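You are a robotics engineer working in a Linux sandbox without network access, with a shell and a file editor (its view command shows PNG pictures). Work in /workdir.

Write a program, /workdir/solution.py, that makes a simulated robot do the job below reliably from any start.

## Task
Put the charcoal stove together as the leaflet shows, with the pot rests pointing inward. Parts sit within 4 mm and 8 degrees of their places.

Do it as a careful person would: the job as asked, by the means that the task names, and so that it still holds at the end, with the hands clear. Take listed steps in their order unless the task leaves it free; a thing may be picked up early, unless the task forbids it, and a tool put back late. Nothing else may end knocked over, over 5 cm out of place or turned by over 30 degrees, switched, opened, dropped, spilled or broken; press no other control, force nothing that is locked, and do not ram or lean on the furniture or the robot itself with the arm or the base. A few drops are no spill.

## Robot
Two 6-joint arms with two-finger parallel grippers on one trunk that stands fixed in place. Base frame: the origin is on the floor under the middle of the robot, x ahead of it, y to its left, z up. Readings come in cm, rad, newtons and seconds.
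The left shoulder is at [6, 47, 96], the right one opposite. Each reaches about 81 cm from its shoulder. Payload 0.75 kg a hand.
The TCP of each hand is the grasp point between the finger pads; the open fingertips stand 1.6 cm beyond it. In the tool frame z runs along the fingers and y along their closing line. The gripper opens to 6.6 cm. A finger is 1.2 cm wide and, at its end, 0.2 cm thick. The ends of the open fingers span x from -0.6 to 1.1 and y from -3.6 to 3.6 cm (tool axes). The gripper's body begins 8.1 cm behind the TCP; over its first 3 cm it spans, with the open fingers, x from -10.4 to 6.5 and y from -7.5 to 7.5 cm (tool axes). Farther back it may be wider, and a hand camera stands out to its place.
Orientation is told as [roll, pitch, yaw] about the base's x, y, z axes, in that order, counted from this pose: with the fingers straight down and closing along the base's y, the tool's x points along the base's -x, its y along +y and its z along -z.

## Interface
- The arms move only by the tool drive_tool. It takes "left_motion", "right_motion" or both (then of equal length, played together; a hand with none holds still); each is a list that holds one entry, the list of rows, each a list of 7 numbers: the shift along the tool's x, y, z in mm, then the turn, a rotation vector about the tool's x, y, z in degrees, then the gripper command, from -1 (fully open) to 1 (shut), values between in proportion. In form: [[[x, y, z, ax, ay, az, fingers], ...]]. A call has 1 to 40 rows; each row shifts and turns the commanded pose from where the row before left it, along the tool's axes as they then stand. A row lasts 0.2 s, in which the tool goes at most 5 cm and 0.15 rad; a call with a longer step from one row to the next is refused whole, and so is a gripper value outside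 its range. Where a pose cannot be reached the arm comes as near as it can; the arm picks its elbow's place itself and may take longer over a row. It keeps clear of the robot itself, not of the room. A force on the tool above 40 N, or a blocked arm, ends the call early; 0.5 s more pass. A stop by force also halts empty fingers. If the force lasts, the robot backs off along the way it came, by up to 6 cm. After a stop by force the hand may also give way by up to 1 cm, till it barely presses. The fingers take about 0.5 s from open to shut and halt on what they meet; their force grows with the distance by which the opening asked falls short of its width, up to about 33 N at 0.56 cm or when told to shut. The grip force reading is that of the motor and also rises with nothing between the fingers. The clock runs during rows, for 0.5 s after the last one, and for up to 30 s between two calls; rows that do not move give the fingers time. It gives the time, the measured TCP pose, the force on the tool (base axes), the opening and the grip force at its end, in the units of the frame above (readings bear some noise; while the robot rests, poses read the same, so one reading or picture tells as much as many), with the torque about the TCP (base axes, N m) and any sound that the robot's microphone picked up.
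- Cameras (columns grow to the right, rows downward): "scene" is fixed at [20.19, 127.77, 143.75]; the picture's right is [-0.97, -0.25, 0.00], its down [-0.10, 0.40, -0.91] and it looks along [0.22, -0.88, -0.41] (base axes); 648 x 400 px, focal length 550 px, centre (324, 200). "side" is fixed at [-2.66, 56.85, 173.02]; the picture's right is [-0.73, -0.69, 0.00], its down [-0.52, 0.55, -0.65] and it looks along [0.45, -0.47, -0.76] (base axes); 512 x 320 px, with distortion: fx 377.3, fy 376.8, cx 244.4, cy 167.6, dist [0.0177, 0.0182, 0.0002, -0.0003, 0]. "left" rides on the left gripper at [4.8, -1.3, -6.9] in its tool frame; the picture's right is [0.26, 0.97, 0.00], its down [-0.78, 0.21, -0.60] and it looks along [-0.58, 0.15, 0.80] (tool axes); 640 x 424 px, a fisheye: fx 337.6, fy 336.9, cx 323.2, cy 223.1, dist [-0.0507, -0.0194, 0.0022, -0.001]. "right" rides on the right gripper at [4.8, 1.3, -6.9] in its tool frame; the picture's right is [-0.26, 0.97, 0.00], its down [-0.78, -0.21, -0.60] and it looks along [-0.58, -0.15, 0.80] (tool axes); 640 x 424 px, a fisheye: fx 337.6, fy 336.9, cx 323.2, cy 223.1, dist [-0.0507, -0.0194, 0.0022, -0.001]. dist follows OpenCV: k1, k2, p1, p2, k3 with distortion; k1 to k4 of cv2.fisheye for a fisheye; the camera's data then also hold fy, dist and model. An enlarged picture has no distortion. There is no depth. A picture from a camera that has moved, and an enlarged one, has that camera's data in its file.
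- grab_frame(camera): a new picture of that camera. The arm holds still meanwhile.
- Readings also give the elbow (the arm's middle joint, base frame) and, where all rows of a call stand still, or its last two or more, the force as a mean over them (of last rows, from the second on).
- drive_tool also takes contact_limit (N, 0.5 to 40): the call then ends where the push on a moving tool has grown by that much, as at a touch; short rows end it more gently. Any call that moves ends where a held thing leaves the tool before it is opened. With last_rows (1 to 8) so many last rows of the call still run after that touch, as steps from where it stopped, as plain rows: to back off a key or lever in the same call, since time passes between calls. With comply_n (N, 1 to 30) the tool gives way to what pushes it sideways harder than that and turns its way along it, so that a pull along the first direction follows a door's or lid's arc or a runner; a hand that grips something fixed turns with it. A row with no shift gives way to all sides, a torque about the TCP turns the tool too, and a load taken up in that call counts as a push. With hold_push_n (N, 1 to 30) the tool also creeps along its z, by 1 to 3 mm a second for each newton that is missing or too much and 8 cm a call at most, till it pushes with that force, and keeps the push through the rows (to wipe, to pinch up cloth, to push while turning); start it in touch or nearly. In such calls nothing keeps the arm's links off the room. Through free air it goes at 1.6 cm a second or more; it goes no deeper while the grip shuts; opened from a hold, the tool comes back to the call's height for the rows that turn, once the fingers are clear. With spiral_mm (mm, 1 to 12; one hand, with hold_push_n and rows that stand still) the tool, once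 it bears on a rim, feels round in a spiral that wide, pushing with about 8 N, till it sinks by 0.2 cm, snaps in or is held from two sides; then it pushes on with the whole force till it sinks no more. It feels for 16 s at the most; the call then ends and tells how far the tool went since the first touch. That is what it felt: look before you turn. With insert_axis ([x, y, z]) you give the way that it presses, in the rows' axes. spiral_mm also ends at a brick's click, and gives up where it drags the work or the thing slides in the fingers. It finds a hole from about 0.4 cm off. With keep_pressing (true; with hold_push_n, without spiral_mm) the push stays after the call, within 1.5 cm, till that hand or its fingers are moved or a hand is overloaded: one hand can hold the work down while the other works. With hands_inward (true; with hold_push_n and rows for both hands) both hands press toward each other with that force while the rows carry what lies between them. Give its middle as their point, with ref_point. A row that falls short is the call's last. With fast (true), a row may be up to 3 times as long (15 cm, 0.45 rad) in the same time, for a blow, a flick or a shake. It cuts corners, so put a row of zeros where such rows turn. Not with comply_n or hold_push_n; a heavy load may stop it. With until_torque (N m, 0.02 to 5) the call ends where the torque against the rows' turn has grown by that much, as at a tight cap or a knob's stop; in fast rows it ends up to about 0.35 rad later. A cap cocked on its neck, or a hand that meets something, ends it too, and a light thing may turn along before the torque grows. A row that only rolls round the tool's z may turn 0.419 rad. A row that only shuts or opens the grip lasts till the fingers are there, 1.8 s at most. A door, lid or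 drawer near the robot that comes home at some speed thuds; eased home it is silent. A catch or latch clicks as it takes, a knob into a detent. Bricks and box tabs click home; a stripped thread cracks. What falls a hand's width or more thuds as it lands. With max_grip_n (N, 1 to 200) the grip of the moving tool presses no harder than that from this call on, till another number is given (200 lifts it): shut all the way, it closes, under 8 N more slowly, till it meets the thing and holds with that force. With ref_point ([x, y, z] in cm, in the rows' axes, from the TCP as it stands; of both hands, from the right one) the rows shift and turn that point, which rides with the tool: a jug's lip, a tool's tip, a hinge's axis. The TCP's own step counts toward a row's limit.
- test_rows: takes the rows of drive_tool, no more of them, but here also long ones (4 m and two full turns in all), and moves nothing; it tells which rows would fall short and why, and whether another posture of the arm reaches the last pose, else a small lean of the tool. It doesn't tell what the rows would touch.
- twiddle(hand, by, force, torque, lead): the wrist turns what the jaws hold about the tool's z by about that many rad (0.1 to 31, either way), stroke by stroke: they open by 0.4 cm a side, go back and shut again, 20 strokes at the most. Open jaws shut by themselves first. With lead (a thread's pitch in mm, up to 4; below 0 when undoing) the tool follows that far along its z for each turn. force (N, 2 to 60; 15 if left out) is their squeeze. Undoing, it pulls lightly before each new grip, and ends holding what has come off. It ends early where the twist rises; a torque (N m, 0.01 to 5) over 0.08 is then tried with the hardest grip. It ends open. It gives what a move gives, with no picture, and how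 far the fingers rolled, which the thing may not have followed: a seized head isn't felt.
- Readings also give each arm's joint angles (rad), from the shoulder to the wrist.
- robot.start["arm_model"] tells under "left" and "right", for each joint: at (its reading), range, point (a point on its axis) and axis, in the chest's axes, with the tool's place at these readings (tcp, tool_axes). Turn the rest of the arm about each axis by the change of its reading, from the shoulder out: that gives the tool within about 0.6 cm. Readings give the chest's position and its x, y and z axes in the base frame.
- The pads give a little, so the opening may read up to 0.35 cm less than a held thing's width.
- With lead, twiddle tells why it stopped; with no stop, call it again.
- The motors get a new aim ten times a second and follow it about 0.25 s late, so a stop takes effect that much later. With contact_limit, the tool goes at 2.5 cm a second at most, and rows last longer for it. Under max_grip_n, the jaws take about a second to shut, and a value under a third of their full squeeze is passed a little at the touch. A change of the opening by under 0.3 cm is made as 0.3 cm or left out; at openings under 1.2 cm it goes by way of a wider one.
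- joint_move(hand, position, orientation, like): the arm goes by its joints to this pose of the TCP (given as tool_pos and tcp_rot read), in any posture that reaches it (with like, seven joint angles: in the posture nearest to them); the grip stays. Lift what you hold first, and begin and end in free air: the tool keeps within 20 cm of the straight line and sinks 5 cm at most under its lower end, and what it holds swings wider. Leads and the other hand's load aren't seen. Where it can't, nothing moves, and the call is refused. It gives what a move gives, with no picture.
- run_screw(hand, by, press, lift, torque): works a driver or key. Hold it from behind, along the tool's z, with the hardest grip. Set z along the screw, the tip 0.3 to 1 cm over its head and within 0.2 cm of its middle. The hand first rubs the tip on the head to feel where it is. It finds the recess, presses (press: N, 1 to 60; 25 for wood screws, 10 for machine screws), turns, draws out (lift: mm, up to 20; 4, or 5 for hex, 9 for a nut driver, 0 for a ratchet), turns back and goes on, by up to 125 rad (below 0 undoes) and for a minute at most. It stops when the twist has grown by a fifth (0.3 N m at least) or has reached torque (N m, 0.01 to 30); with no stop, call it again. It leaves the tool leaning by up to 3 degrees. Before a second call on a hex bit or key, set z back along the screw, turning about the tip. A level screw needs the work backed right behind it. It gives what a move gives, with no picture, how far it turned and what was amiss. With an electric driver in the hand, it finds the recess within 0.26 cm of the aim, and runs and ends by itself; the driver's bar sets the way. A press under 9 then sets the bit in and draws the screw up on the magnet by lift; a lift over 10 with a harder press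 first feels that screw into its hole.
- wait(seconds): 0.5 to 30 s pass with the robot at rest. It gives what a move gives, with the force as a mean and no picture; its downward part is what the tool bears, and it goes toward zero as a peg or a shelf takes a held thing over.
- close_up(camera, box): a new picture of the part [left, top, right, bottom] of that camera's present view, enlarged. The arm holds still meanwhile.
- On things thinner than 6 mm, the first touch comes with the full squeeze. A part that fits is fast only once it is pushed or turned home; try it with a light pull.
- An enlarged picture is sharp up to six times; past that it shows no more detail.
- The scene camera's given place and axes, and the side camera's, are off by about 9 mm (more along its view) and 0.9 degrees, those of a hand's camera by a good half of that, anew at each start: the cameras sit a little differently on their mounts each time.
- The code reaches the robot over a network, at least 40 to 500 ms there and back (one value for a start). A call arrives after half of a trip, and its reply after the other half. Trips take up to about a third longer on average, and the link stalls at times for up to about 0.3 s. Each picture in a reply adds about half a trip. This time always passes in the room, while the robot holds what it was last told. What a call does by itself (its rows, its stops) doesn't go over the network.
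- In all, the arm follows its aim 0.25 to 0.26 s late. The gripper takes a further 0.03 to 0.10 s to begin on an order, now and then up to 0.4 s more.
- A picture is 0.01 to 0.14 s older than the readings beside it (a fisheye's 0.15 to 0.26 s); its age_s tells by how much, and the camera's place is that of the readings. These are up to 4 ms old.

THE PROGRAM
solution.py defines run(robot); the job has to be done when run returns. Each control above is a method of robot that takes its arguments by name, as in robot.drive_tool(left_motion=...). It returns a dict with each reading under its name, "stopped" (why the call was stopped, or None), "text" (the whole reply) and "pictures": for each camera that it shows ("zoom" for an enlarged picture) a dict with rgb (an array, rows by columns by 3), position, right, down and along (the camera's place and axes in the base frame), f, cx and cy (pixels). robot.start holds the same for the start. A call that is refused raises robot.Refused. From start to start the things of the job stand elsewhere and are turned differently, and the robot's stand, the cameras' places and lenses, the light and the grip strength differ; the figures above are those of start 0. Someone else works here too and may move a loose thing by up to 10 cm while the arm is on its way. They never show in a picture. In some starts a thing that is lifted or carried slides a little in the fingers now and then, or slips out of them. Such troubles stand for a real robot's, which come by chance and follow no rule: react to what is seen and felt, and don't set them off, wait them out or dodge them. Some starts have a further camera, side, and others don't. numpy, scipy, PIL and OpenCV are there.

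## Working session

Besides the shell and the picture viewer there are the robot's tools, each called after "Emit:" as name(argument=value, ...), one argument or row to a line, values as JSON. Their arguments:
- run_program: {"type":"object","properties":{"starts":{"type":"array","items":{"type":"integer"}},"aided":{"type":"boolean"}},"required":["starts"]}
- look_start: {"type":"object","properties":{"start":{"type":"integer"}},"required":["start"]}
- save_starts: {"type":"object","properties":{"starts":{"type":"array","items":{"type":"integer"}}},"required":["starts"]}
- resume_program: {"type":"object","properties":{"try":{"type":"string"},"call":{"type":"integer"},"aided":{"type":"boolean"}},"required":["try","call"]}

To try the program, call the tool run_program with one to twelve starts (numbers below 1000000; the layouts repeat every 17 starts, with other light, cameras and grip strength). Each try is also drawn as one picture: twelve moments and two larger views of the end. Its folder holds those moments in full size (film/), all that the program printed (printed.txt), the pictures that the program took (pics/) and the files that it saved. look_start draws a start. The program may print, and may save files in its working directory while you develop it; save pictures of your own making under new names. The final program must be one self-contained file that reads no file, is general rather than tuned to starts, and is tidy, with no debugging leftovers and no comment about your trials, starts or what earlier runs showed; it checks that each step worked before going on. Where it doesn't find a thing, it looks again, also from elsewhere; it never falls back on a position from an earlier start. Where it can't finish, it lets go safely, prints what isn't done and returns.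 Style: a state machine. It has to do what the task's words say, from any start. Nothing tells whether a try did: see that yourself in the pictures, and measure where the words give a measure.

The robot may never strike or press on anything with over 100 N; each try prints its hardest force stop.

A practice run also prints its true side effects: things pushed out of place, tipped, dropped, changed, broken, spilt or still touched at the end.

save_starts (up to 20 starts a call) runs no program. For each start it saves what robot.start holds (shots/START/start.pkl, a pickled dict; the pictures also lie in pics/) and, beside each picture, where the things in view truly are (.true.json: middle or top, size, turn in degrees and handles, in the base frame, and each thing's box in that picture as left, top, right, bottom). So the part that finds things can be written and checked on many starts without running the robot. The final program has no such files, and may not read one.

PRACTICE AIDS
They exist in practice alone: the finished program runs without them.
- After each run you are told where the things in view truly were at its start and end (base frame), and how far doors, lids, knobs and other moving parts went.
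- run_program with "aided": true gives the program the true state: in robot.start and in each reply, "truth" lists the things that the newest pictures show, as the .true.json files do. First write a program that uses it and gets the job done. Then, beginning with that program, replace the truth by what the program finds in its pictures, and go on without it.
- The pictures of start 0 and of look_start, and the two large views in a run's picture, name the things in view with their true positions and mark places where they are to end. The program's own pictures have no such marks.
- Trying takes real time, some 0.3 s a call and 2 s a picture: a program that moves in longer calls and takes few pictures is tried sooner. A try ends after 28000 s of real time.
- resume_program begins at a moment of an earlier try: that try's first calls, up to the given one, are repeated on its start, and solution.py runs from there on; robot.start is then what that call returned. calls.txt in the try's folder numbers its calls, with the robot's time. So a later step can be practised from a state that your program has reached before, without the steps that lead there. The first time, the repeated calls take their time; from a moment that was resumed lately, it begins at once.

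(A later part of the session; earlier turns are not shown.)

```bash
cd /workdir && cat runs/031_start44/printed.txt; cat src/75_station.py; sed -n 1,200p runs/031_start44/calls.txt | cut -c1-150 | awk 'NR>=120' | head -90
```

```text
Trouble: stopped in row 10 (left hand): the held thing left the tool; the commanded pose is now the measured one
Trouble: stopped in row 14 (right hand): the held thing left the tool; the commanded pose is now the measured one
Trouble: no free way for the right hand
Trouble: no free way for the right hand
Trouble: stopped in row 6 (right hand): the held thing left the tool; the commanded pose is now the measured one
Trouble: the lining has left the fingers
Trouble: the body isn't where it was
Trouble: no free way for the right hand
Trouble: no free way for the right hand
The stove is put together.


# ---------------------------------------------------------------- where the body should stand

MIRROR = np.diag([1.0, -1, 1, 1])


@functools.cache
def seat_tools(kind, seat):
    """The tool's ways to a seat that pass the parts fitted before, in the body's frame; the cost and grasp of each."""
    fitted = [(BODY, np.eye(4))] + [(other, T) for other in LEAFLET[:LEAFLET.index(kind) + 1] for T in other.seats
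                                    if T is not kind.seats[seat]]
    tools = tools_along(kind.seats[seat] @ kind.way @ kind.twins[:, None], kind.grasps)
    cost = crowding(tools, open_balls(kind.widths)[:, None], fitted).max(-1) + kind.blindness
    total = cost + kind.weakness + 2 * slant_cost(tools)
    good = np.nonzero(total < total.min() + 6.5)
    return tools[good], cost[good], good[1]


def work_cost(planner, stations, kinds):
    """How hard it is to fill the free seats of these kinds with the body at each of the stations."""
    world, total = planner.world, np.zeros(len(stations))
    for kind in kinds:
        starts, table = [planner.pick_costs(thing) for thing in world.loose(kind)], []
        for seat in world.free_seats(kind):
            tools, cost, grasps = seat_tools(kind, seat)
            ends = cost + np.concatenate([np.stack([reach_cost(hand, some[:, None, None] @ tools)
                                                    for hand in world.hands], axis=1)
                                          for some in np.array_split(stations, 10)])
            regrasp = kind.regrasp_cost * (3 - 2 * np.eye(2)) + ends.min(2)[..., None]
            table.append([np.minimum((start[:, grasps] + ends).min((1, 2)), (start.min(1) + regrasp).min((1, 2)))
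                          .clip(0, 50) for start in np.minimum(starts, 25)])
        total += np.min([sum(row[k] for row, k in zip(table, order))
                         for order in itertools.permutations(range(len(table)))], axis=0)
    return total


def handle_holds(planner, way):
    """The cost of carrying the body along a way, and each hand's grasp of a handle."""
    world, total, holds = planner.world, 0.0, {}
    for hand in world.hands:
        grasps = BODY.grasps if world.body.pose[1, 1] * hand.arm.sign < 0 else MIRROR @ BODY.grasps @ MIRROR
        cost = planner.effort(hand, way[None, ::-1], grasps, BODY.widths, [])[0] + BODY.weakness
        cost += np.max([crowding(way[0] @ grasps @ blend(shift(), STAND_OFF, t), open_balls(BODY.widths),
                                 placed(world.known())) for t in np.linspace(0, 1, 4)], axis=0)
        total, holds[hand] = total + cost.min(), grasps[cost.argmin()]
    return total, holds


def way_to_station(planner, kinds):
    """The body's way to where the seats of these kinds are in good reach, or None if it may as well stay."""
    world, here = planner.world, planner.world.body.pose
    spots = np.mgrid[36:52:2, -8:9:2, 0:1].reshape(3, -1).T
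    spots = apply(world.bench.pose, spots[KDTree(world.off_bench).query(spots)[0] > 12])
    stations = np.array([here] + [shift(*spot) @ turn("z", yaw_of(here) + yaw)
                                  for spot in spots for yaw in range(-63, 64, 9)])
    cost = work_cost(planner, stations, kinds)
    cost[1:] += [3 + 0.2 * norm((T - here)[:3, 3]) + 0.03 * angle_between(T, here) for T in stations[1:]]
    found = [(cost[0], None)]
    for k in np.argsort(cost)[:60]:
        way = np.array([blend(here, stations[k], t) for t in np.linspace(0, 1, 5)])
        blocking = in_the_way(world, [(BODY, T) for T in way])
        if all(thing.kind in LEAFLET for thing in blocking):
            found.append((cost[k] + 4 * len(blocking) + 0.35 * handle_holds(planner, way)[0], way))
    return min(found, key=first)[1]


def in_the_way(world, swept):
    """The things on the bench that these shapes would come too near."""
    tree = KDTree(footprint(swept))
    return [thing for thing in world.known(world.body)
            if thing.parent is not world.body and tree.query(footprint(placed([thing])))[0].min() < 1.8]
120 171.6 s drive_tool
121 173.5 s drive_tool
122 175.8 s drive_tool
123 177.0 s drive_tool
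124 177.1 s grab_frame
125 182.4 s drive_tool
126 183.6 s drive_tool
127 190.9 s drive_tool
128 191.0 s grab_frame
129 192.7 s drive_tool
130 192.8 s grab_frame
131 194.3 s drive_tool
132 194.4 s grab_frame
133 195.7 s drive_tool
134 197.5 s drive_tool
135 197.5 s grab_frame
136 206.6 s drive_tool
137 207.7 s drive_tool
138 207.8 s grab_frame
139 209.6 s drive_tool
140 209.7 s grab_frame
141 210.9 s drive_tool
142 211.0 s grab_frame
143 212.3 s drive_tool
144 212.3 s grab_frame
145 213.6 s drive_tool
146 213.6 s grab_frame
147 214.9 s drive_tool
148 214.9 s grab_frame
149 216.2 s drive_tool
150 216.2 s grab_frame
151 217.5 s drive_tool
152 217.6 s grab_frame
153 218.8 s drive_tool
154 218.9 s grab_frame
155 220.1 s drive_tool
156 220.2 s grab_frame
157 221.4 s drive_tool
158 221.5 s grab_frame
159 222.8 s drive_tool
160 222.8 s grab_frame
161 224.3 s drive_tool
162 224.3 s grab_frame
163 225.8 s drive_tool
164 225.9 s grab_frame
165 227.2 s drive_tool
166 227.3 s grab_frame
167 228.5 s drive_tool
168 230.5 s drive_tool
169 233.6 s drive_tool
170 234.8 s drive_tool
171 234.8 s grab_frame
172 240.7 s drive_tool
173 241.9 s drive_tool
174 247.1 s drive_tool
175 247.2 s grab_frame
176 248.7 s drive_tool
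177 248.8 s grab_frame
178 250.3 s drive_tool
179 250.3 s grab_frame
180 251.6 s drive_tool
181 256.2 s drive_tool
182 256.3 s grab_frame
183 258.0 s drive_tool
184 258.1 s grab_frame
185 259.4 s drive_tool
186 259.5 s grab_frame
187 261.0 s drive_tool
188 261.1 s grab_frame
189 262.4 s drive_tool
190 262.4 s grab_frame
191 263.7 s drive_tool
192 263.8 s grab_frame
193 265.1 s drive_tool
194 266.5 s drive_tool
195 267.9 s drive_tool
196 270.3 s drive_tool
197 273.2 s drive_tool
198 274.0 s joint_move
199 274.8 s joint_move
200 276.0 s drive_tool
```

```bash
cd /workdir && cat src/80_moves.py
```

```text
# ---------------------------------------------------------------- moves

def fingers_down(x, y, z, lean=0):
    return shift(x, y, z) @ turn("y", 180 - lean)


def off_course(T, wanted, points, direction):
    """How far points at the pose T are beside their wanted places, and how far short of them along a direction."""
    errors = apply(wanted, points) - apply(T, points)
    short = errors @ direction
    return norm(errors - short[:, None] * direction, axis=1).max(), short.mean()


class Worker:
    """The moves that the job is made of, each guided by the hands' cameras."""

    def __init__(self, robot):
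        self.rig = Rig(robot)
        self.world = World(robot, self.rig.arms)
        self.planner = Planner(self.world)

    def home(self, hand):
        return hand.arm.joints(fingers_down(21, -46 * hand.arm.sign, 109))

    def go_home(self, hand):
        if abs(self.home(hand) - hand.arm.q).max() > 0.1:
            self.travel(hand, self.home(hand))

    def travel(self, hand, q):
        self.rig.move({hand.arm: self.planner.route(hand, within_range(q))})

    def glide(self, targets, speed=6.0, free=True):
        """Takes hands to poses along straight lines."""
        routes = {}
        for hand, T in targets.items():
            q = hand.joints(np.array([blend(hand.pose, T, t) for t in np.linspace(0, 1, 9)]))
            routes[hand.arm] = within_range(np.unwrap(np.r_[[hand.arm.q], q[1:]], axis=0)[1:])
        self.rig.move(routes, speed, free)

    def keep_in_sight(self, hand, things):
        """Looks; a thing that should show and doesn't is lost. Tells of each whether it was in sight."""
        seen = self.world.look(hand, things)
        for thing, there in zip(things, seen):
            if there is False and thing.parent is not hand:
                raise Missing(thing)
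        return seen

    def aim(self, point, distance, eyes, things=()):
        """Turns a free hand's camera on a point of some things, away from its earlier places, and adds to those."""
        free = [hand for hand in self.world.hands if not self.world.held(hand)]
        hand, q = self.planner.viewpoint(free, point, distance, things, eyes)
        self.go_home(self.world.other(hand))
        self.travel(hand, q)
        if hand.arm.asked_opening < FULLY_OPEN:
            self.rig.set_fingers({hand.arm: FULLY_OPEN})
        eyes.append(hand.camera.pose[:3, 3])
        return hand

    def glance(self, hand, view, but):
        """Checks the things on the bench that a picture shows from near by."""
        for thing in self.world.known(but):
            if thing.parent is not self.world.body and norm(thing.middle - hand.camera.pose[:3, 3]) < 45:
                if self.world.measure(hand, view, thing) is False and thing.kind in LEAFLET:
                    thing.doubtful = thing.parent not in self.world.hands

    def inspect(self, thing):
        """Tells whether a thing is about where it is believed to be, from up to three places."""
        world, eyes, seen, expected = self.world, [], False, thing.local
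        for _ in range(3):
            hand = self.aim(apply(thing.pose, thing.kind.focus), 16 + thing.kind.radius, eyes, [thing])
            view = world.view(hand)
            if thing.parent is world.body and world.measure(hand, view, world.body) is False:
                raise Missing(world.body)
            seen |= bool(world.measure(hand, view, thing))
            self.glance(hand, view, thing)
            if seen and (thing.parent is not world.body or sits_at(thing, expected)):
                break
        return seen

    def confirm(self, thing, point):
        """Takes a close look at a point and makes sure that the thing stands there."""
        world, eyes = self.world, []
        spots = world.SEARCHED[norm((world.SEARCHED - point)[:, :2], axis=1) < 8]
        for _ in range(2):
            hand = self.aim(point, 19 + thing.kind.radius, eyes, [thing])
            worth, match, local = world.find(hand, world.view(hand), thing, spots)
            if worth > SURE:
                world.settle(hand, thing, match, local)
                return True
        thing.lost = True
        return False

    def haunts(self, thing):
        """The points round which to look for a thing, beginning where it was last."""
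        last = np.r_[thing.middle[:2], self.world.bench.local[2, 3] + 3]
        grid = [np.r_[x, y, last[2]] for x in (36, 56) for y in (-42, -20, 15, 42)]
        return [last] + sorted(grid, key=lambda point: norm(point - last))

    def search(self, thing):
        """Looks for a lost thing that stands upright on the bench."""
        world, eyes = self.world, []
        for point in self.haunts(thing):
            hand = self.aim(point, 32, eyes)
            worth, _, local = world.find(hand, world.view(hand), thing, world.SEARCHED)
            if worth > 0.48 and self.confirm(thing, apply(world.bench.pose @ local, thing.kind.middle)):
                return True
        return False

    def sights(self, thing, point, distance, eyes):
        """Looks at a point from two more places."""
        for _ in range(2):
            hand = self.aim(point, distance, eyes)
            view = self.world.view(hand)
            self.glance(hand, view, thing)
            yield Sight(self.world, hand, view, thing)

    def close_in(self, thing, T, sights, least):
        """Tells whether close looks bear out, with some least merit, that a lost part lies about at a pose."""
        eyes = []
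        with contextlib.suppress(OutOfSight):
            for _ in range(3):
                middle = apply(T, thing.kind.middle)
                sights = sights[-2:] + list(self.sights(thing, middle, 15 + thing.kind.radius, eyes))
                worth, merits, T = Hunt(self.world, thing, sights, middle, 6).finds()[0]
                if merits[-2:].min() > least - 0.14 and np.sort(merits)[1:].mean() > least:
                    self.world.regain(thing, T)
                if not thing.lost or worth < Hunt.LIKELY:
                    break
        return not thing.lost

    def hunt(self, thing):
        """Looks for a lost part that may lie anyhow and on anything; in the end again where it was last."""
        (last, *others), eyes = self.haunts(thing), []
        for point, least in [(last, 0.72)] * 2 + [(point, 0.72) for point in others] + [(last, 0.62)]:
            sights = list(self.sights(thing, point, 32, eyes if point is last else []))
            for worth, _, T in Hunt(self.world, thing, sights, point, 18).finds()[:2]:
                if worth > Hunt.PROMISING and self.close_in(thing, T, sights, least):
                    return True
        return False

    def reach_for(self, hand, thing, grasp, width):
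        """Brings the open fingers round a thing."""
        obstacles, tips = placed(self.world.known()), np.array([[0.35, 1, 1.6], [0.35, -1, 1.6]])
        opening = min((width + play for play in (2.4, 1.7, LEAST_PLAY)), key=lambda opening: crowding(
            thing.pose @ grasp, hand_balls(round(opening, 1)), obstacles, self.world.headroom) - 0.1 * opening)
        self.rig.set_fingers({hand.arm: opening})
        self.travel(hand, hand.joints(thing.pose @ grasp @ STAND_OFF))
        self.keep_in_sight(hand, [thing])
        for back, tries, tolerance in ((2.4, 3, 0.25), (0, 5, 0.14)):
            for _ in range(tries):
                self.glide({hand: thing.pose @ grasp @ shift(z=-back)})
                self.keep_in_sight(hand, [thing])
                beside, short = off_course(hand.pose, thing.pose @ grasp @ shift(z=-back), tips, hand.pose[:3, 2])
                if beside < tolerance and abs(short) < 0.2 + back / 3:
                    break
            if max(beside, abs(short) - back / 3) > 0.5:
                raise Trouble("the fingers don't get round the " + thing.kind.name)

    def grip(self, hands, width):
        self.rig.set_fingers({hand.arm: 0 for hand in hands})
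        if not all(max(width - 0.55, EMPTY) < hand.arm.opening < width + 0.5 for hand in hands):
            raise Trouble("the grip has missed")

    def take(self, hand, thing, grasp, width):
        """Shuts the fingers on a thing, which centres and squares it between them."""
        self.grip([hand], width)
        thing.hand_to(hand)
        thing.setbacks = 0
        thing.local = to_pose(to_step(thing.local @ grasp) * (1, 0, 1, 0, 1, 0)) @ inv(grasp)
        thing.loosen(0.3 * thing.leeway())

    def lead(self, hand, thing, T, **how):
        """Takes a held thing to a pose."""
        self.glide({hand: T @ inv(thing.local)}, **how)

    def watch(self, hand, thing, base):
        """Sees how a held thing lies in the fingers, and where it is before the body or the parts in that."""
        world, view = self.world, self.world.view(hand)
        thing.loosen(0.003 * thing.leeway())
        if hand.arm.opening < EMPTY:
            raise Trouble("the %s has left the fingers" % thing.kind.name)
        if not world.measure(hand, view, thing):
            thing.loosen(3 * thing.leeway())
            unseen = world.measure(hand, view, thing) is False and not world.find_swung(hand, view, thing)
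            if unseen and base is world.body:
                raise Trouble("the %s doesn't show in the fingers" % thing.kind.name)
        seen = world.measure(hand, view, base) if isinstance(base, Thing) else True
        if seen is False:
            raise Missing(base)
        for part in world.known():
            if seen is None and part.parent is base:
                world.measure(hand, view, part)

    def steer(self, hand, thing, base, T, along, beyond=0.0, free=True):
        """Takes a held thing to a pose in the frame base, or some cm beyond; tells how far off its front end is."""
        self.lead(hand, thing, base.pose @ shift(*beyond * along) @ T, speed=4, free=free)
        self.watch(hand, thing, base)
        depth = apply(T, thing.kind.points) @ along
        return off_course(inv(base.pose) @ thing.pose, T, thing.kind.points[depth > depth.max() - 1], along)

    def insert(self, hand, thing, base, way, farther, aside):
        """Lines a held thing up before its place and feeds it in; tells whether it got there.

        Its aim is off by some cm, farther from the camera and aside, to make up for what the pictures get wrong.
        """
        entry, end = way[-2:]
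        along = unit((end - entry)[:3, 3])
        sight = apply(entry, thing.kind.middle) - (inv(base.pose) @ hand.camera.pose)[:3, 3]
        across = unit(np.cross(along, sight))
        entry = shift(*farther * np.cross(across, along) + aside * across) @ entry
        self.steer(hand, thing, base, entry, along, -0.6)
        for _ in range(8):
            beside, short = self.steer(hand, thing, base, entry, along)
            if beside < thing.kind.tolerance and abs(short) < 0.3:
                break
        return self.feed(hand, thing, base, entry, end)

    def feed(self, hand, thing, base, entry, end):
        """Leads a held thing on step by step with little force; tells whether it got there without jamming."""
        travel = (end - entry)[:3, 3]
        for done in np.linspace(min(1.0 / norm(travel), 1), 1, int(np.ceil(norm(travel) / 2.2 + 0.55))):
            push = 0.0
            for _ in range(3):
                beside, short = self.steer(hand, thing, base, blend(entry, end, done), unit(travel), push, False)
                if push + short > 0.85 or short < 0.2 and beside < 0.2 + 2 * thing.kind.tolerance:
                    break
                push = np.clip(push + short, 0, 1 - short)
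            if short > 0.4:
                return False
        return beside < 0.35 + thing.kind.tolerance

    def let_go(self, hands):
        """Opens the fingers a little and draws them off."""
        self.rig.set_fingers({hand.arm: hand.arm.opening + LEAST_PLAY for hand in hands})
        for hand in hands:
            hand.arm.load = 0.0
        self.glide({hand: hand.pose @ STAND_OFF for hand in hands})

    def beside(self, hand):
        """The things that a hand may be touching."""
        balls = hand_balls(round(hand.arm.opening, 1))
        return [thing for thing in self.world.known() if gaps(hand.pose, balls, placed([thing])).min() < 1.5]
```

```bash
cd /workdir && sed -n 1,120p runs/031_start44/calls.txt | tr '\n' ';' | sed 's/drive_tool/d/g; s/grab_frame/g/g; s/ s / /g'; echo; sed -n 200,260p runs/031_start44/calls.txt | tr '\n' ';' | sed 's/drive_tool/d/g; s/grab_frame/g/g; s/ s / /g'; ls runs/031_start44/ runs/031_start44/film; ls runs/031_start44/pics | head -5; cat dev/pp.py
```

```text
1 3.8 d;2 3.9 g;3 4.2 g;4 6.8 g;5 7.1 g;6 12.5 d;7 12.6 g;8 14.1 g;9 18.2 d;10 18.3 g;11 18.6 g;12 21.4 d;13 21.5 g;14 21.8 g;15 25.1 d;16 29.8 d;17 29.9 g;18 35.0 d;19 35.1 g;20 38.8 d;21 38.9 g;22 42.5 d;23 42.5 g;24 46.7 d;25 46.7 g;26 50.8 d;27 50.9 g;28 57.8 d;29 61.0 d;30 61.0 g;31 64.3 d;32 64.4 g;33 71.0 d;34 75.4 d;35 75.4 g;36 77.3 d;37 77.4 g;38 79.1 d;39 79.2 g;40 80.5 d;41 80.6 g;42 81.8 d;43 81.9 g;44 83.1 d;45 84.8 d;46 84.9 g;47 92.7 d;48 92.8 g;49 94.9 d;50 95.0 g;51 96.2 d;52 96.3 g;53 97.5 d;54 97.5 g;55 98.8 d;56 100.7 d;57 102.3 d;58 103.4 d;59 103.5 g;60 105.0 d;61 108.8 d;62 108.8 g;63 110.5 d;64 110.6 g;65 112.1 d;66 112.2 g;67 113.5 d;68 113.5 g;69 114.8 d;70 114.8 g;71 116.3 d;72 116.3 g;73 117.5 d;74 119.3 d;75 119.4 g;76 123.4 d;77 123.4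 g;78 125.0 d;79 125.1 g;80 126.4 d;81 126.5 g;82 127.7 d;83 127.9 g;84 129.1 d;85 129.2 g;86 130.8 d;87 130.9 g;88 132.6 d;89 132.6 g;90 134.3 d;91 134.4 g;92 136.1 d;93 136.1 g;94 137.8 d;95 137.8 g;96 139.5 d;97 139.5 g;98 140.8 d;99 142.8 d;100 145.3 d;101 146.6 d;102 146.7 g;103 152.5 d;104 153.7 d;105 159.1 d;106 159.1 g;107 161.0 d;108 161.1 g;109 162.7 d;110 162.8 g;111 164.1 d;112 165.4 d;113 165.6 g;114 167.3 d;115 167.4 g;116 169.1 d;117 169.2 g;118 170.5 d;119 170.5 g;120 171.6 d;
200 276.0 d;201 277.9 d;202 281.8 d;203 282.6 joint_move;204 285.3 d;205 287.5 d;206 288.8 d;207 288.9 g;208 294.0 d;209 298.8 d;210 300.1 d;211 300.2 g;212 303.6 d;213 303.6 g;214 306.6 d;215 306.6 g;216 312.0 d;217 316.4 d;218 316.4 g;219 321.7 d;220 324.1 d;221 324.1 g;222 330.1 d;223 337.3 d;224 337.4 g;225 339.3 d;226 339.4 g;227 340.9 d;228 340.9 g;229 342.3 d;230 342.4 g;231 343.6 d;232 343.6 g;233 344.9 d;234 346.6 d;235 346.7 g;236 348.8 d;237 350.6 d;238 355.0 d;239 355.0 g;240 357.6 d;241 357.7 g;242 359.1 d;243 361.0 d;244 367.1 d;245 368.3 d;246 368.3 g;247 369.7 d;248 376.3 d;249 376.4 g;250 378.1 d;251 378.2 g;252 379.9 d;253 380.0 g;254 381.3 d;255 381.4 g;256 382.7 d;257 382.8 g;258 384.0 d;259 384.0 g;260 385.3 d;runs/031_start44/:
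calls.txt
film
film.png
pics
printed.txt
solution.py

runs/031_start44/film:
00_0s.png
01_42s.png
02_83s.png
03_141s.png
04_207s.png
05_294s.png
06_411s.png
07_568s.png
08_740s.png
09_917s.png
10_1075s.png
11_1207s.png
000_left.json
000_left.png
000_right.json
000_right.png
000_scene.json
"""pp.py run cols scale call[:crop] ... : the run's own picture nearest to a call"""
from lib import *
import glob
run,cols,sc=sys.argv[1],int(sys.argv[2]),float(sys.argv[3]);ims=[]
fs=sorted(glob.glob(f'/workdir/runs/{run}/pics/*.png'),key=lambda f:int(f.split('/')[-1].split('_')[0]))
ns=[int(f.split('/')[-1].split('_')[0]) for f in fs]
for a in sys.argv[4:]:
    n,*crop=a.split(':');k=int(n) if n[0]=='-' else int(np.argmin(abs(np.array(ns)-int(n))))
    im=cv2.imread(fs[k])[...,::-1];im=(255*(im/255.)**.7).astype(np.uint8)
    if crop: x0,y0,x1,y1=map(int,crop[0].split(','));im=im[y0:y1,x0:x1]
    im=cv2.resize(im,None,fx=sc,fy=sc,interpolation=cv2.INTER_AREA if sc<1 else cv2.INTER_CUBIC);cv2.putText(im,fs[k].split('/')[-1][:-4],(4,16),0,.55,(255,255,0),1);ims.append(im)
mont(ims,cols,'/workdir/pics/a.png')
```

```bash
cd /workdir && cat src/40_arm.py; ls runs/031_start44/pics | grep png | awk -F_ '$1>=84 && $1<=110' | tr '\n' ' '
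```

```text
# ---------------------------------------------------------------- arms

UPPER_ARM, FOREARM, HAND, ELBOW_OFFSET = 30.594, 30.0, 19.98, 0.1974
JOINT_RANGE = np.array([[-3.054, -1.815, 0.035, -3.054, -1.833, -3.054], [3.054, 1.222, 3.107, 3.054, 2.199, 3.054]])
JOINT_STIFFNESS = np.array([4300.0, 26500, 22700, 7800, 3700, 1040])  # N cm a radian
JOINT_PLAY = np.array([0.006, 0.011, 0.008, 0.003, 0.003, 0.006])
FULLY_OPEN, EMPTY = 6.6, 0.12  # openings of the fingers


class Trouble(Exception):
    """A step didn't go as planned."""


class OutOfSight(Trouble):
    """No hand has a place to look from."""


class Missing(Trouble):
    def __init__(self, thing):
        super().__init__("the %s isn't where it was" % thing.kind.name)
        self.thing = thing


class Arm:
    """One arm's kinematics, and how far its joints trail their command."""

    def __init__(self, name, reply):
        self.name, self.sign = name, 1 if name == "right" else -1
        self.shoulder = np.array([6.0, -47 * self.sign, 96])
        self.read(reply)
        self.command, self.asked_opening = self.read_pose, FULLY_OPEN
        self.lag = np.c_[np.zeros(6), JOINT_PLAY]
        self.lag_doubt = np.tile(np.diag([0.02, 0.003]) ** 2, (6, 1, 1))
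        self.heading, self.load, self.travel = np.zeros(6), 0.0, 0.0

    def read(self, reply):
        R = Rotation.from_euler("xyz", reply[self.name + "_tcp_rot"]).as_matrix()
        self.read_pose = pose(R * (-1, 1, -1), reply[self.name + "_tool_pos"])
        self.q = np.delete(reply[self.name + "_joint angles"], 2)
        miss = self.read_pose - self.tool(self.q)
        J = self.jacobian(self.q)[:3]
        self.q += np.linalg.solve(J.T @ J + 10 * np.eye(6), J.T @ miss[:3, 3])
        self.opening = reply[self.name + "_grip_width"]

    def frames(self, q):
        """The frames after each joint, and last the tool's."""
        q = np.asarray(q) * (self.sign, 1, 1, self.sign, 1, self.sign) + (0, ELBOW_OFFSET, -ELBOW_OFFSET, 0, 0, 0)
        T, frames = shift(*self.shoulder), []
        for k, (axis, length) in enumerate(zip("zyyzyz", (0, 0, UPPER_ARM, FOREARM, 0, 0))):
            T = T @ shift(z=length) @ turn(axis, np.degrees(q[..., k]))
            frames.append(T)
        return frames + [T @ shift(z=HAND)]

    def tool(self, q):
        return self.frames(q)[-1]

    def jacobian(self, q):
        """The shift and turn of the TCP, in base axes, for a turn of each joint."""
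        frames = np.array(self.frames(q))
        axes = frames[range(6), :3, [2, 1, 1, 2, 1, 2]] * np.array([self.sign, 1, 1, self.sign, 1, self.sign])[:, None]
        return np.c_[np.cross(axes, frames[6, :3, 3] - frames[:6, :3, 3]), axes].T

    def weight_torque(self, q):
        """The joints' torque under a newton's weight at the TCP."""
        frames = self.frames(q)
        levers = [np.cross(frames[6][..., :3, 3] - frames[k][..., :3, 3], frames[k][..., :3, axis])[..., 2]
                  for k, axis in enumerate((2, 1, 1, 2, 1, 2))]
        return np.stack(levers, axis=-1) * (self.sign, 1, 1, self.sign, 1, self.sign)

    def joints(self, T):
        """The joint angles for tool poses."""
        x, y, z = np.moveaxis(T[..., :3, :3], -1, 0)
        wrist = T[..., :3, 3] - HAND * z - self.shoulder
        stretch = (dot(wrist, wrist) - UPPER_ARM ** 2 - FOREARM ** 2) / (2 * UPPER_ARM * FOREARM)
        elbow = np.arccos(np.clip(stretch, -1, 1))
        lift = (np.arctan2(norm(wrist[..., :2], axis=-1), wrist[..., 2])
                - np.arctan2(FOREARM * np.sin(elbow), UPPER_ARM + FOREARM * np.cos(elbow)))
        out, slant = unit(wrist * (1, 1, 0)), (lift + elbow)[..., None]
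        along, under = out * np.sin(slant) + Z * np.cos(slant), out * np.cos(slant) - Z * np.sin(slant)
        return np.stack([self.sign * np.arctan2(out[..., 1], out[..., 0]), lift - ELBOW_OFFSET, elbow + ELBOW_OFFSET,
                         self.sign * np.arctan2(dot(np.cross(Z, out), z), dot(under, z)),
                         np.arccos(np.clip(dot(along, z), -1, 1)),
                         self.sign * np.arctan2(dot(along, y), -dot(along, x))], axis=-1)

    def raised(self, q, height):
        """The posture with the tool that much higher, drawn toward the shoulder as far as the reach asks."""
        T = shift(z=height) @ self.tool(q)
        wrist = T[:3, 3] - HAND * T[:3, 2] - self.shoulder
        excess = norm(wrist[:2]) - np.sqrt(max(59 ** 2 - wrist[2] ** 2, 100))
        return within_range(self.joints(shift(*-max(excess, 0) * unit(wrist[:2])) @ T))

    def rows(self, path):
        """Rows that lead each joint along a path, ahead of it by as much as it trails."""
        rows, self.heading = [], np.zeros(6)
        sags = self.lag[:, 0] - self.load * self.weight_torque(path) / JOINT_STIFFNESS
        for q, ahead, sag in zip(path, np.r_[path[1:], path[-1:]], sags):
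            self.heading = np.clip(self.heading + (ahead - q) / 0.0015, -1, 1)
            target = self.tool(q + sag + self.heading * self.lag[:, 1])
            step = to_step(inv(self.command) @ target)
            step /= max(1.0, norm(step[:3]) / 4.8, norm(step[3:]) / 0.145)
            rows.append([*(10 * step[:3]).tolist(), *np.degrees(step[3:]).tolist(), self.finger_command()])
            self.command = self.command @ to_pose(step)
        return rows

    def finger_command(self):
        return float(1 - 2 * self.asked_opening / FULLY_OPEN)

    def learn(self, target):
        """Corrects each joint's sag and play by how far it has come to rest off its target."""
        h = np.c_[np.ones(6), self.heading]
        spread = dot(self.lag_doubt, h[:, None])
        gain = spread / (dot(spread, h) + 0.0015 ** 2 / (0.02 + self.heading ** 2))[:, None]
        self.lag += gain * np.clip(target - self.q, -0.03, 0.03)[:, None]
        self.lag = np.clip(self.lag, (-0.05, 0), (0.05, 0.025))
        self.lag_doubt -= gain[:, :, None] * spread[:, None]


def within_range(q):
    return np.clip(q, JOINT_RANGE[0] + (0.05, 0.07, 0.38, 0.05, 0.05, 0.05), JOINT_RANGE[1] - 0.05)


def strain(q):
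    """How awkward postures are; infinite where they are out of reach or too near a limit."""
    room = np.minimum(q - JOINT_RANGE[0], JOINT_RANGE[1] - q).min(-1)
    elbow, wrist = q[..., 2] - ELBOW_OFFSET, q[..., 4]
    cost = (8 * np.maximum(0.7 - elbow, 0) + 8 * np.maximum(0.45 - wrist, 0) + 4 * np.maximum(0.25 - room, 0)
            + 0.15 * q[..., 3] ** 2)
    return np.where((room > 0.08) & (elbow > 0.3) & (wrist > 0.15) & (abs(q[..., 3]) < 2.2), cost, np.inf)


class Rig:
    """Drives both arms."""

    def __init__(self, robot):
        self.robot = robot
        self.arms = [Arm(name, robot.start) for name in ("right", "left")]

    def send(self, rows):
        reply = self.robot.drive_tool(**{arm.name + "_motion": [some] for arm, some in rows.items()})
        for arm in self.arms:
            arm.read(reply)
        fault = reply["stopped"] or next((key for key in reply if "as far as" in key), None)
        if fault:
            for arm in rows:
                self.rebase(arm)
            raise Trouble(fault)

    def rebase(self, arm):
        """Makes the command known again after a call that was cut short."""
        arm.command = arm.read_pose
        target = arm.tool(arm.q + arm.lag[:, 0] - arm.load * arm.weight_torque(arm.q) / JOINT_STIFFNESS)
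        orientation = Rotation.from_matrix(target[:3, :3] * (-1, 1, -1)).as_euler("xyz")
        try:
            reply = self.robot.joint_move(hand=arm.name, position=target[:3, 3].tolist(),
                                          orientation=orientation.tolist(), like=np.insert(arm.q, 2, 0).tolist())
        except self.robot.Refused:
            return
        arm.read(reply)
        arm.command = arm.read_pose if reply["stopped"] else target

    def move(self, routes, speed=20.0, free=True):
        """Takes each arm through its postures, at some cm a second; free says that it ends in free air."""
        corners = {arm: np.vstack([arm.q, route]) for arm, route in routes.items()}
        count = max(map(len, corners.values()))
        fine = np.linspace(0, count - 1, 20 * (count - 1) + 1)
        paths = {arm: resample(q, np.linspace(0, count - 1, len(q)), fine) for arm, q in corners.items()}
        times = np.r_[0, np.cumsum(np.max([row_times(arm.tool(q), speed) for arm, q in paths.items()], axis=0))]
        beats = np.convolve(np.ones(int(times[-1]) + 1), np.ones(3 if times[-1] > 2 and speed > 8 else 1))
        moments = np.r_[0, np.cumsum(beats) / beats.sum(), 1] * times[-1]
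        rows = {arm: arm.rows(resample(q, times, moments)) for arm, q in paths.items()}
        for arm, q in paths.items():
            way = norm(np.diff(q, axis=0), axis=1).sum()
            arm.travel += way
            arm.lag_doubt += np.diag([0.001 ** 2 + (0.015 * way) ** 2, 0.0005 ** 2 + (0.001 * way) ** 2])
        for start in range(0, len(moments), 40):
            self.send({arm: some[start:start + 40] for arm, some in rows.items()})
        if free:
            for arm, q in paths.items():
                arm.learn(q[-1])

    def set_fingers(self, openings):
        for arm, opening in openings.items():
            arm.asked_opening = min(opening, FULLY_OPEN)
        self.send({arm: [[0.0] * 6 + [arm.finger_command()]] * 2 for arm in openings})


def resample(path, times, moments):
    return np.stack([np.interp(moments, times, column) for column in path.T], axis=1)


def row_times(poses, speed):
    """How many rows each step between these poses takes."""
    steps = np.diff(poses, axis=0)
    turns = norm(steps[:, :3, :3], axis=(1, 2)) / np.sqrt(2)
    return np.maximum(norm(steps[:, :3, 3], axis=1) / min(0.2 * speed, 3.0), turns / 0.105) + 1e-9
084_right.png 086_right.png 088_right.png 092_right.png 094_right.png 097_right.png 099_right.png 101_right.png 103_right.png 105_right.png 108_right.png 110_right.png 
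```

```bash
cd /workdir && cat runs/031_start44/pics/110_right.json | head -c 600; echo; ls runs/031_start44/pics | grep png | awk -F_ '$1>=170 && $1<=230' | tr '\n' ' '; ls runs/031_start44/pics | tail -3
```

```text
{"position": [27.22, 2.68, 84.34], "right": [0.3449, 0.9317, 0.1142], "down": [0.531, -0.294, 0.7948], "along": [0.774, -0.2135, -0.5961], "f": 337.6, "cx": 323.2, "cy": 223.1, "fy": 336.9, "dist": [-0.0507, -0.0194, 0.0022, -0.001], "model": "fisheye", "age_s": 0.192}
170_right.png 172_right.png 174_right.png 176_right.png 179_right.png 181_right.png 183_right.png 185_right.png 187_right.png 189_right.png 191_right.png 193_right.png 199_right.png 204_right.png 206_right.png 208_right.png 211_left.png 213_left.png 215_left.png 218_left.png 220_left.png 222_left.png 887_right.png
889_right.json
889_right.png
```

```bash
cd /workdir && ls runs/031_start44/pics | grep png | awk -F_ '$1>=222 && $1<=270' | tr '\n' ' '; dev/py dev/pp.py 031_start44 3 0.66 208 222 240 245 247 249 252 255 258
```

```text
222_left.png 238_left.png 243_right.png 245_right.png 247_right.png 251_left.png 254_right.png 258_right.png 260_right.png 262_right.png 264_right.png 266_right.png 269_right.png 
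python3.13: can't open file '/workdir/dev/dev/pp.py': [Errno 2] No such file or directory
```

View /workdir/pics/a.png

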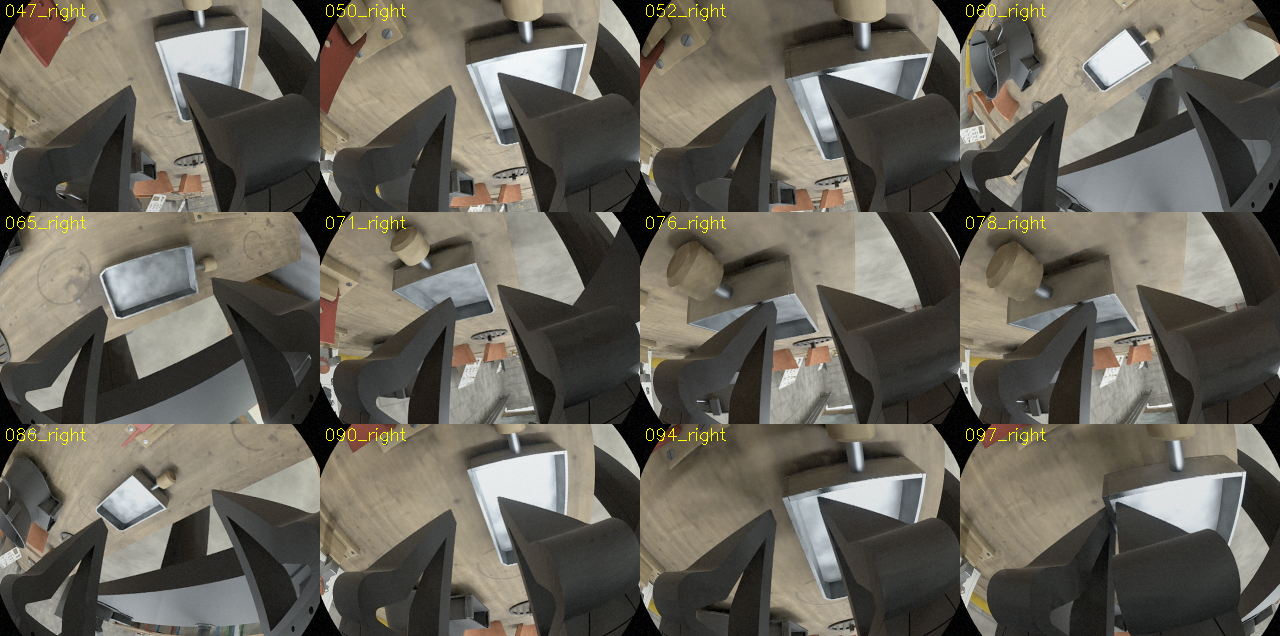

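```bash
cd /workdir && dev/py pp.py 031_start44 3 0.66 208 222 238 243 245 247 251 254 258
```

```text
(no output)
```

View /workdir/pics/a.png

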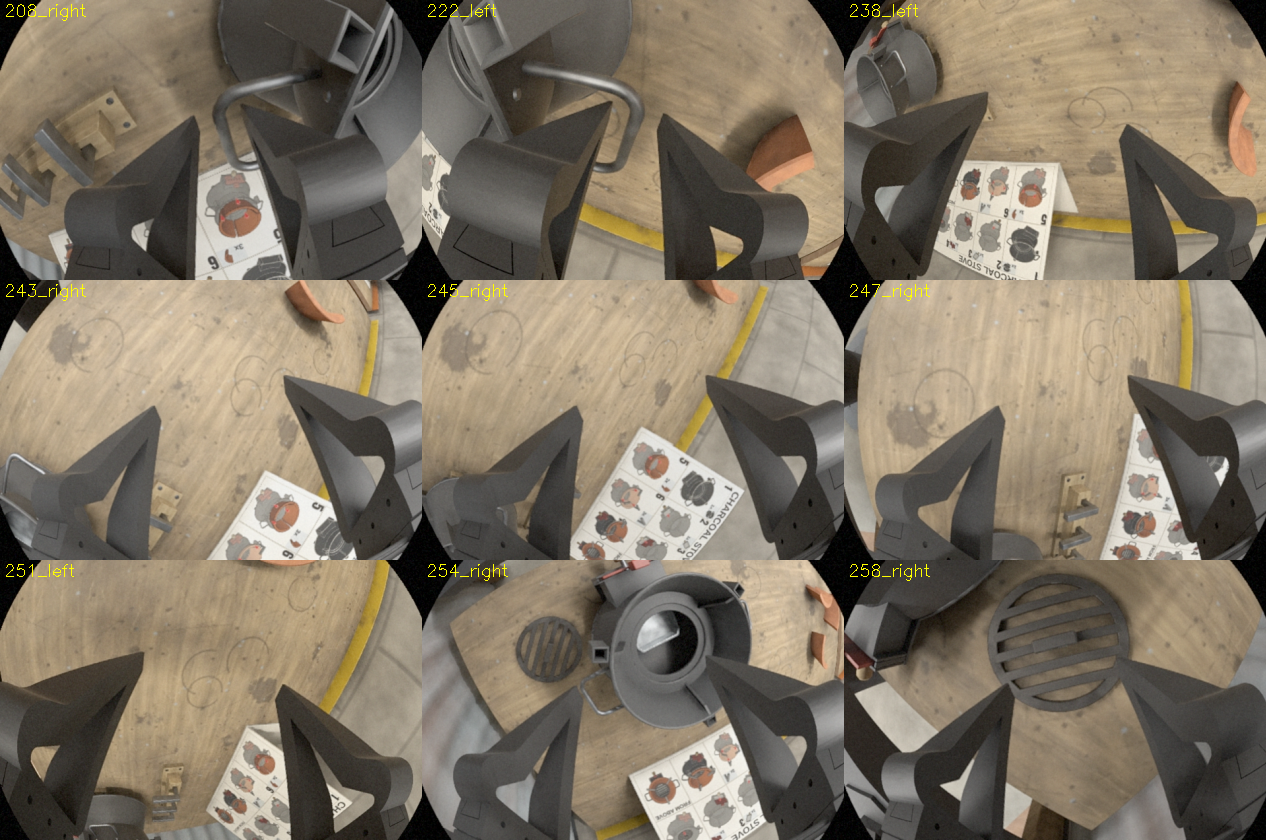

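```bash
cd /workdir && ls runs/031_start47/pics | grep png | sort -n | awk -F'[_.]' '{printf "%s%s ", $1, substr($2,1,1)}' | cut -c1-3500
```

```text
000l 000r 000s 000s 002r 003r 004l 006l 009r 010l 013r 014l 016r 017l 022l 024l 027l 029l 032l 036r 039r 041r 045r 047r 050r 053r 056r 058r 060r 062r 065r 067r 069r 072r 074r 076r 082r 085r 087r 091r 093r 096r 099r 101r 103r 106r 108r 110r 112r 114r 117r 122r 127r 129r 131r 134r 137r 139r 141r 143r 145r 147r 150r 152r 154r 156r 158r 160r 166r 171r 173r 175r 179l 181l 183l 185l 188l 205r 210l 212l 214l 217l 220l 222l 224l 226l 228l 230l 232l 238l 241l 244l 246l 249l 251l 253l 255l 257l 259l 262l 264l 266l 268l 270l 275l 279l 281l 283l 286l 289l 291l 293l 295l 297l 299l 301l 303l 305l 307l 309l 311l 314l 316l 318l 323l 325l 329l 331l 333l 336l 339l 341l 343l 346l 348l 350l 352l 354l 356l 358l 360l 362l 367l 370l 372l 376r 378r 380r 382r 386r 388r 390r 392r 394r 396r 398r 400r 402r 408r 411r 413r 415r 417r 420r 423r 426r 428r 430r 432r 434r 436r 438r 440r 442r 444r 446r 448r 450r 452r 454r 456r 458r 460r 463r 465r 467r 469r 471r 473r 475r 477r 479r 481r 483r 485r 487r 489r 491r 493r 495r 497r 499r 501r 504r 506r 508r 510r 512r 515r 517r 519r 521r 523r 525r 527r 529r 531r 533r 535r 537r 539r 541r 544r 546r 548r 550r 552r 554r 556r 558r 560r 562r 564r 566r 568r 570r 572r 574r 576r 578r 580r 582r 584r 586r 588r 591r 593r 595r 597r 599r 601r 605r 607r 609r 611r 613r 615r 617r 619r 621r 623r 626r 628r 630r 632r 634r 636r 638r 640r 642r 644r 646r 648r 650r 652r 654r 656r 658r 660r 662r 664r 666r 668r 670r 672r 675r 677r 680r 682r 684r 686r 688r 690r 692r 694r 696r 698r 700r 702r 704r 706r 708r 710r 712r 714r 716r 718r 720r 722r 724r 727r 729r 731r 733r 735r 737r 739r 741r 743r 745r 747r 749r 751r 753r 755r 757r 759r 761r 763r 766r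 768r 770r 772r 774r 776r 779r 781r 783r 785r 787r 789r 791r 793r 795r 797r 799r 801r 803r 805r 807r 809r 811r 813r 815r 817r 819r 821r 823r 825r 827r 829r 831r 833r 836r 838r 840r 842r 844r 846r 848r 850r 852r 854r 856r 859r 861r 863r 865r 867r 869r 871r 873r 875r 877r 879r 881r 883r 885r 887r 889r 891r 893r 896r 898r 900r 902r 904r 906r 908r 910r 912r 914r 916r 918r 920r 922r 924r 926r 928r 930r 932r 934r 936r 938r 940r 942r 944r 946r 948r 950r 952r 956r 958r 960r 962r 964r 966r 968r 970r 972r 974r 976r 978r 980r 982r 984r 986r 988r 990r 992r 994r 996r 998r 1000r 1002r 1004r 1006r 1008r 1010r 1012r 1014r 1016r 1018r 1020r 1023r 1025r 1027r 1029r 1031r 1033r 1035r 1037r 1039r 1042r 1044r 1046r 1048r 1050r 1052r 1054r 1056r 1058r 1060r 1062r 1064r 1066r 1068r 1070r 1072r 1074r 1076r 1078r 1080r 1082r 1084r 1086r 1089r 1091r 1093r 1095r 1097r 1099r 1101r 1103r 1105r 1107r 1109r 1111r 1113r 1115r 1117r 1119r 1121r 1123r 1125r 1127r 1129r 1131r 1133r 1135r 1137r 1139r 1142r 1144r 1146r 1148r 1150r 1152r 1154r 1156r 1158r 1160r 1163r 1165r 1167r 1169r 1174r 1177r 1179r 1181r 1184r 1187r 1189r 1191r 1193r 1195r 1197r 1199r 1201r 1206r 1208r 1212r 1214r 1216r 1218r 1220r 1222r 1225r 1227r 1229r 1231r 1233r 1235r 1237r 1239r 1241r 1243r 1245r 1247r 1249r 1254r 1256r 1258r 1260r 1262r 1264r 
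```

View /workdir/runs/031_start47/film.png

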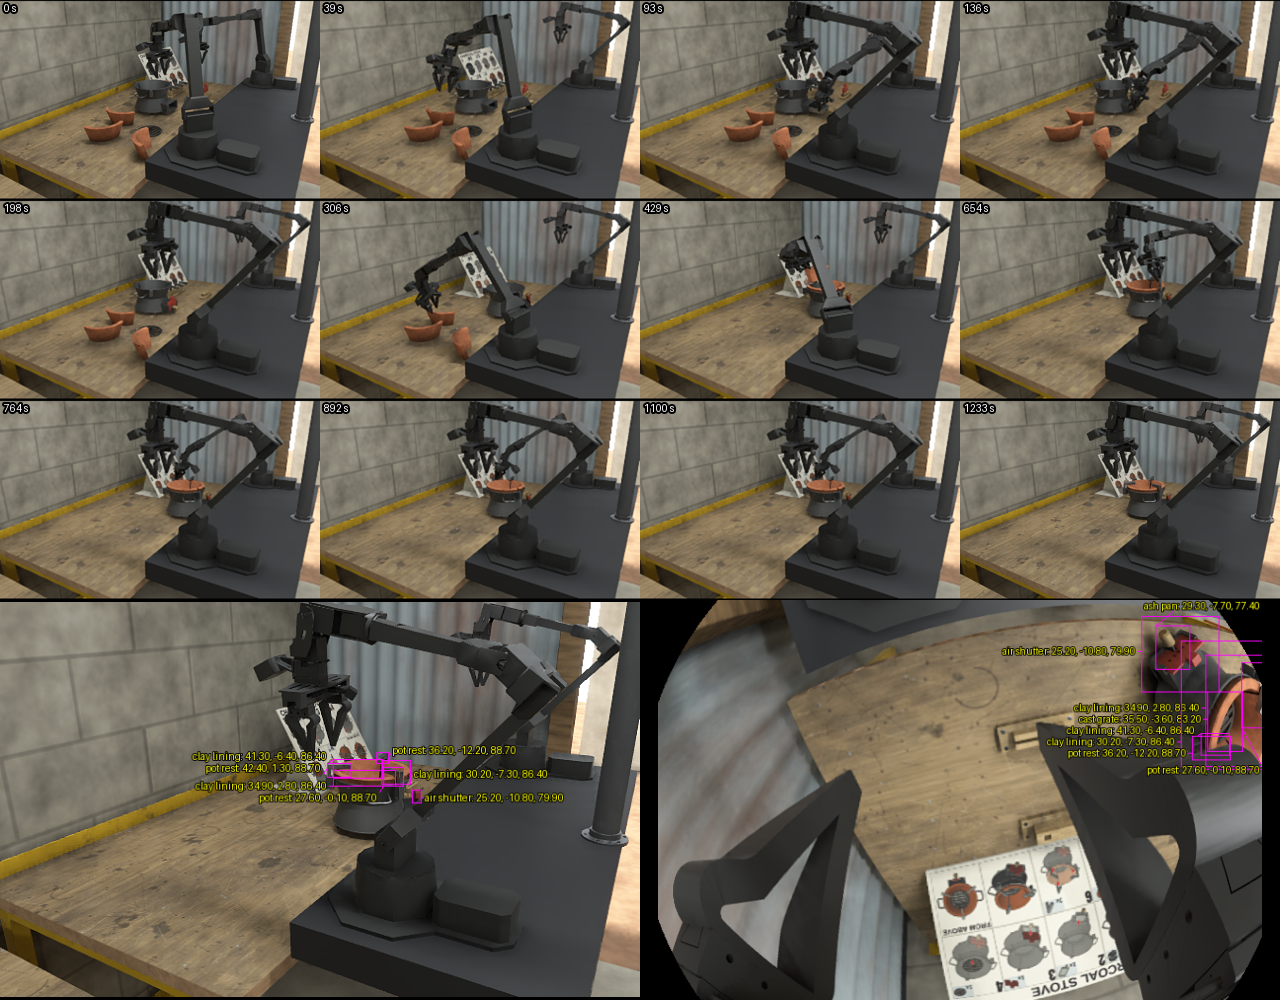

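```bash
cd /workdir && dev/py pp.py 031_start47 3 0.66 420 423 428 434 440 446 500 700 900 1150 1160 1169
```

```text
(no output)
```

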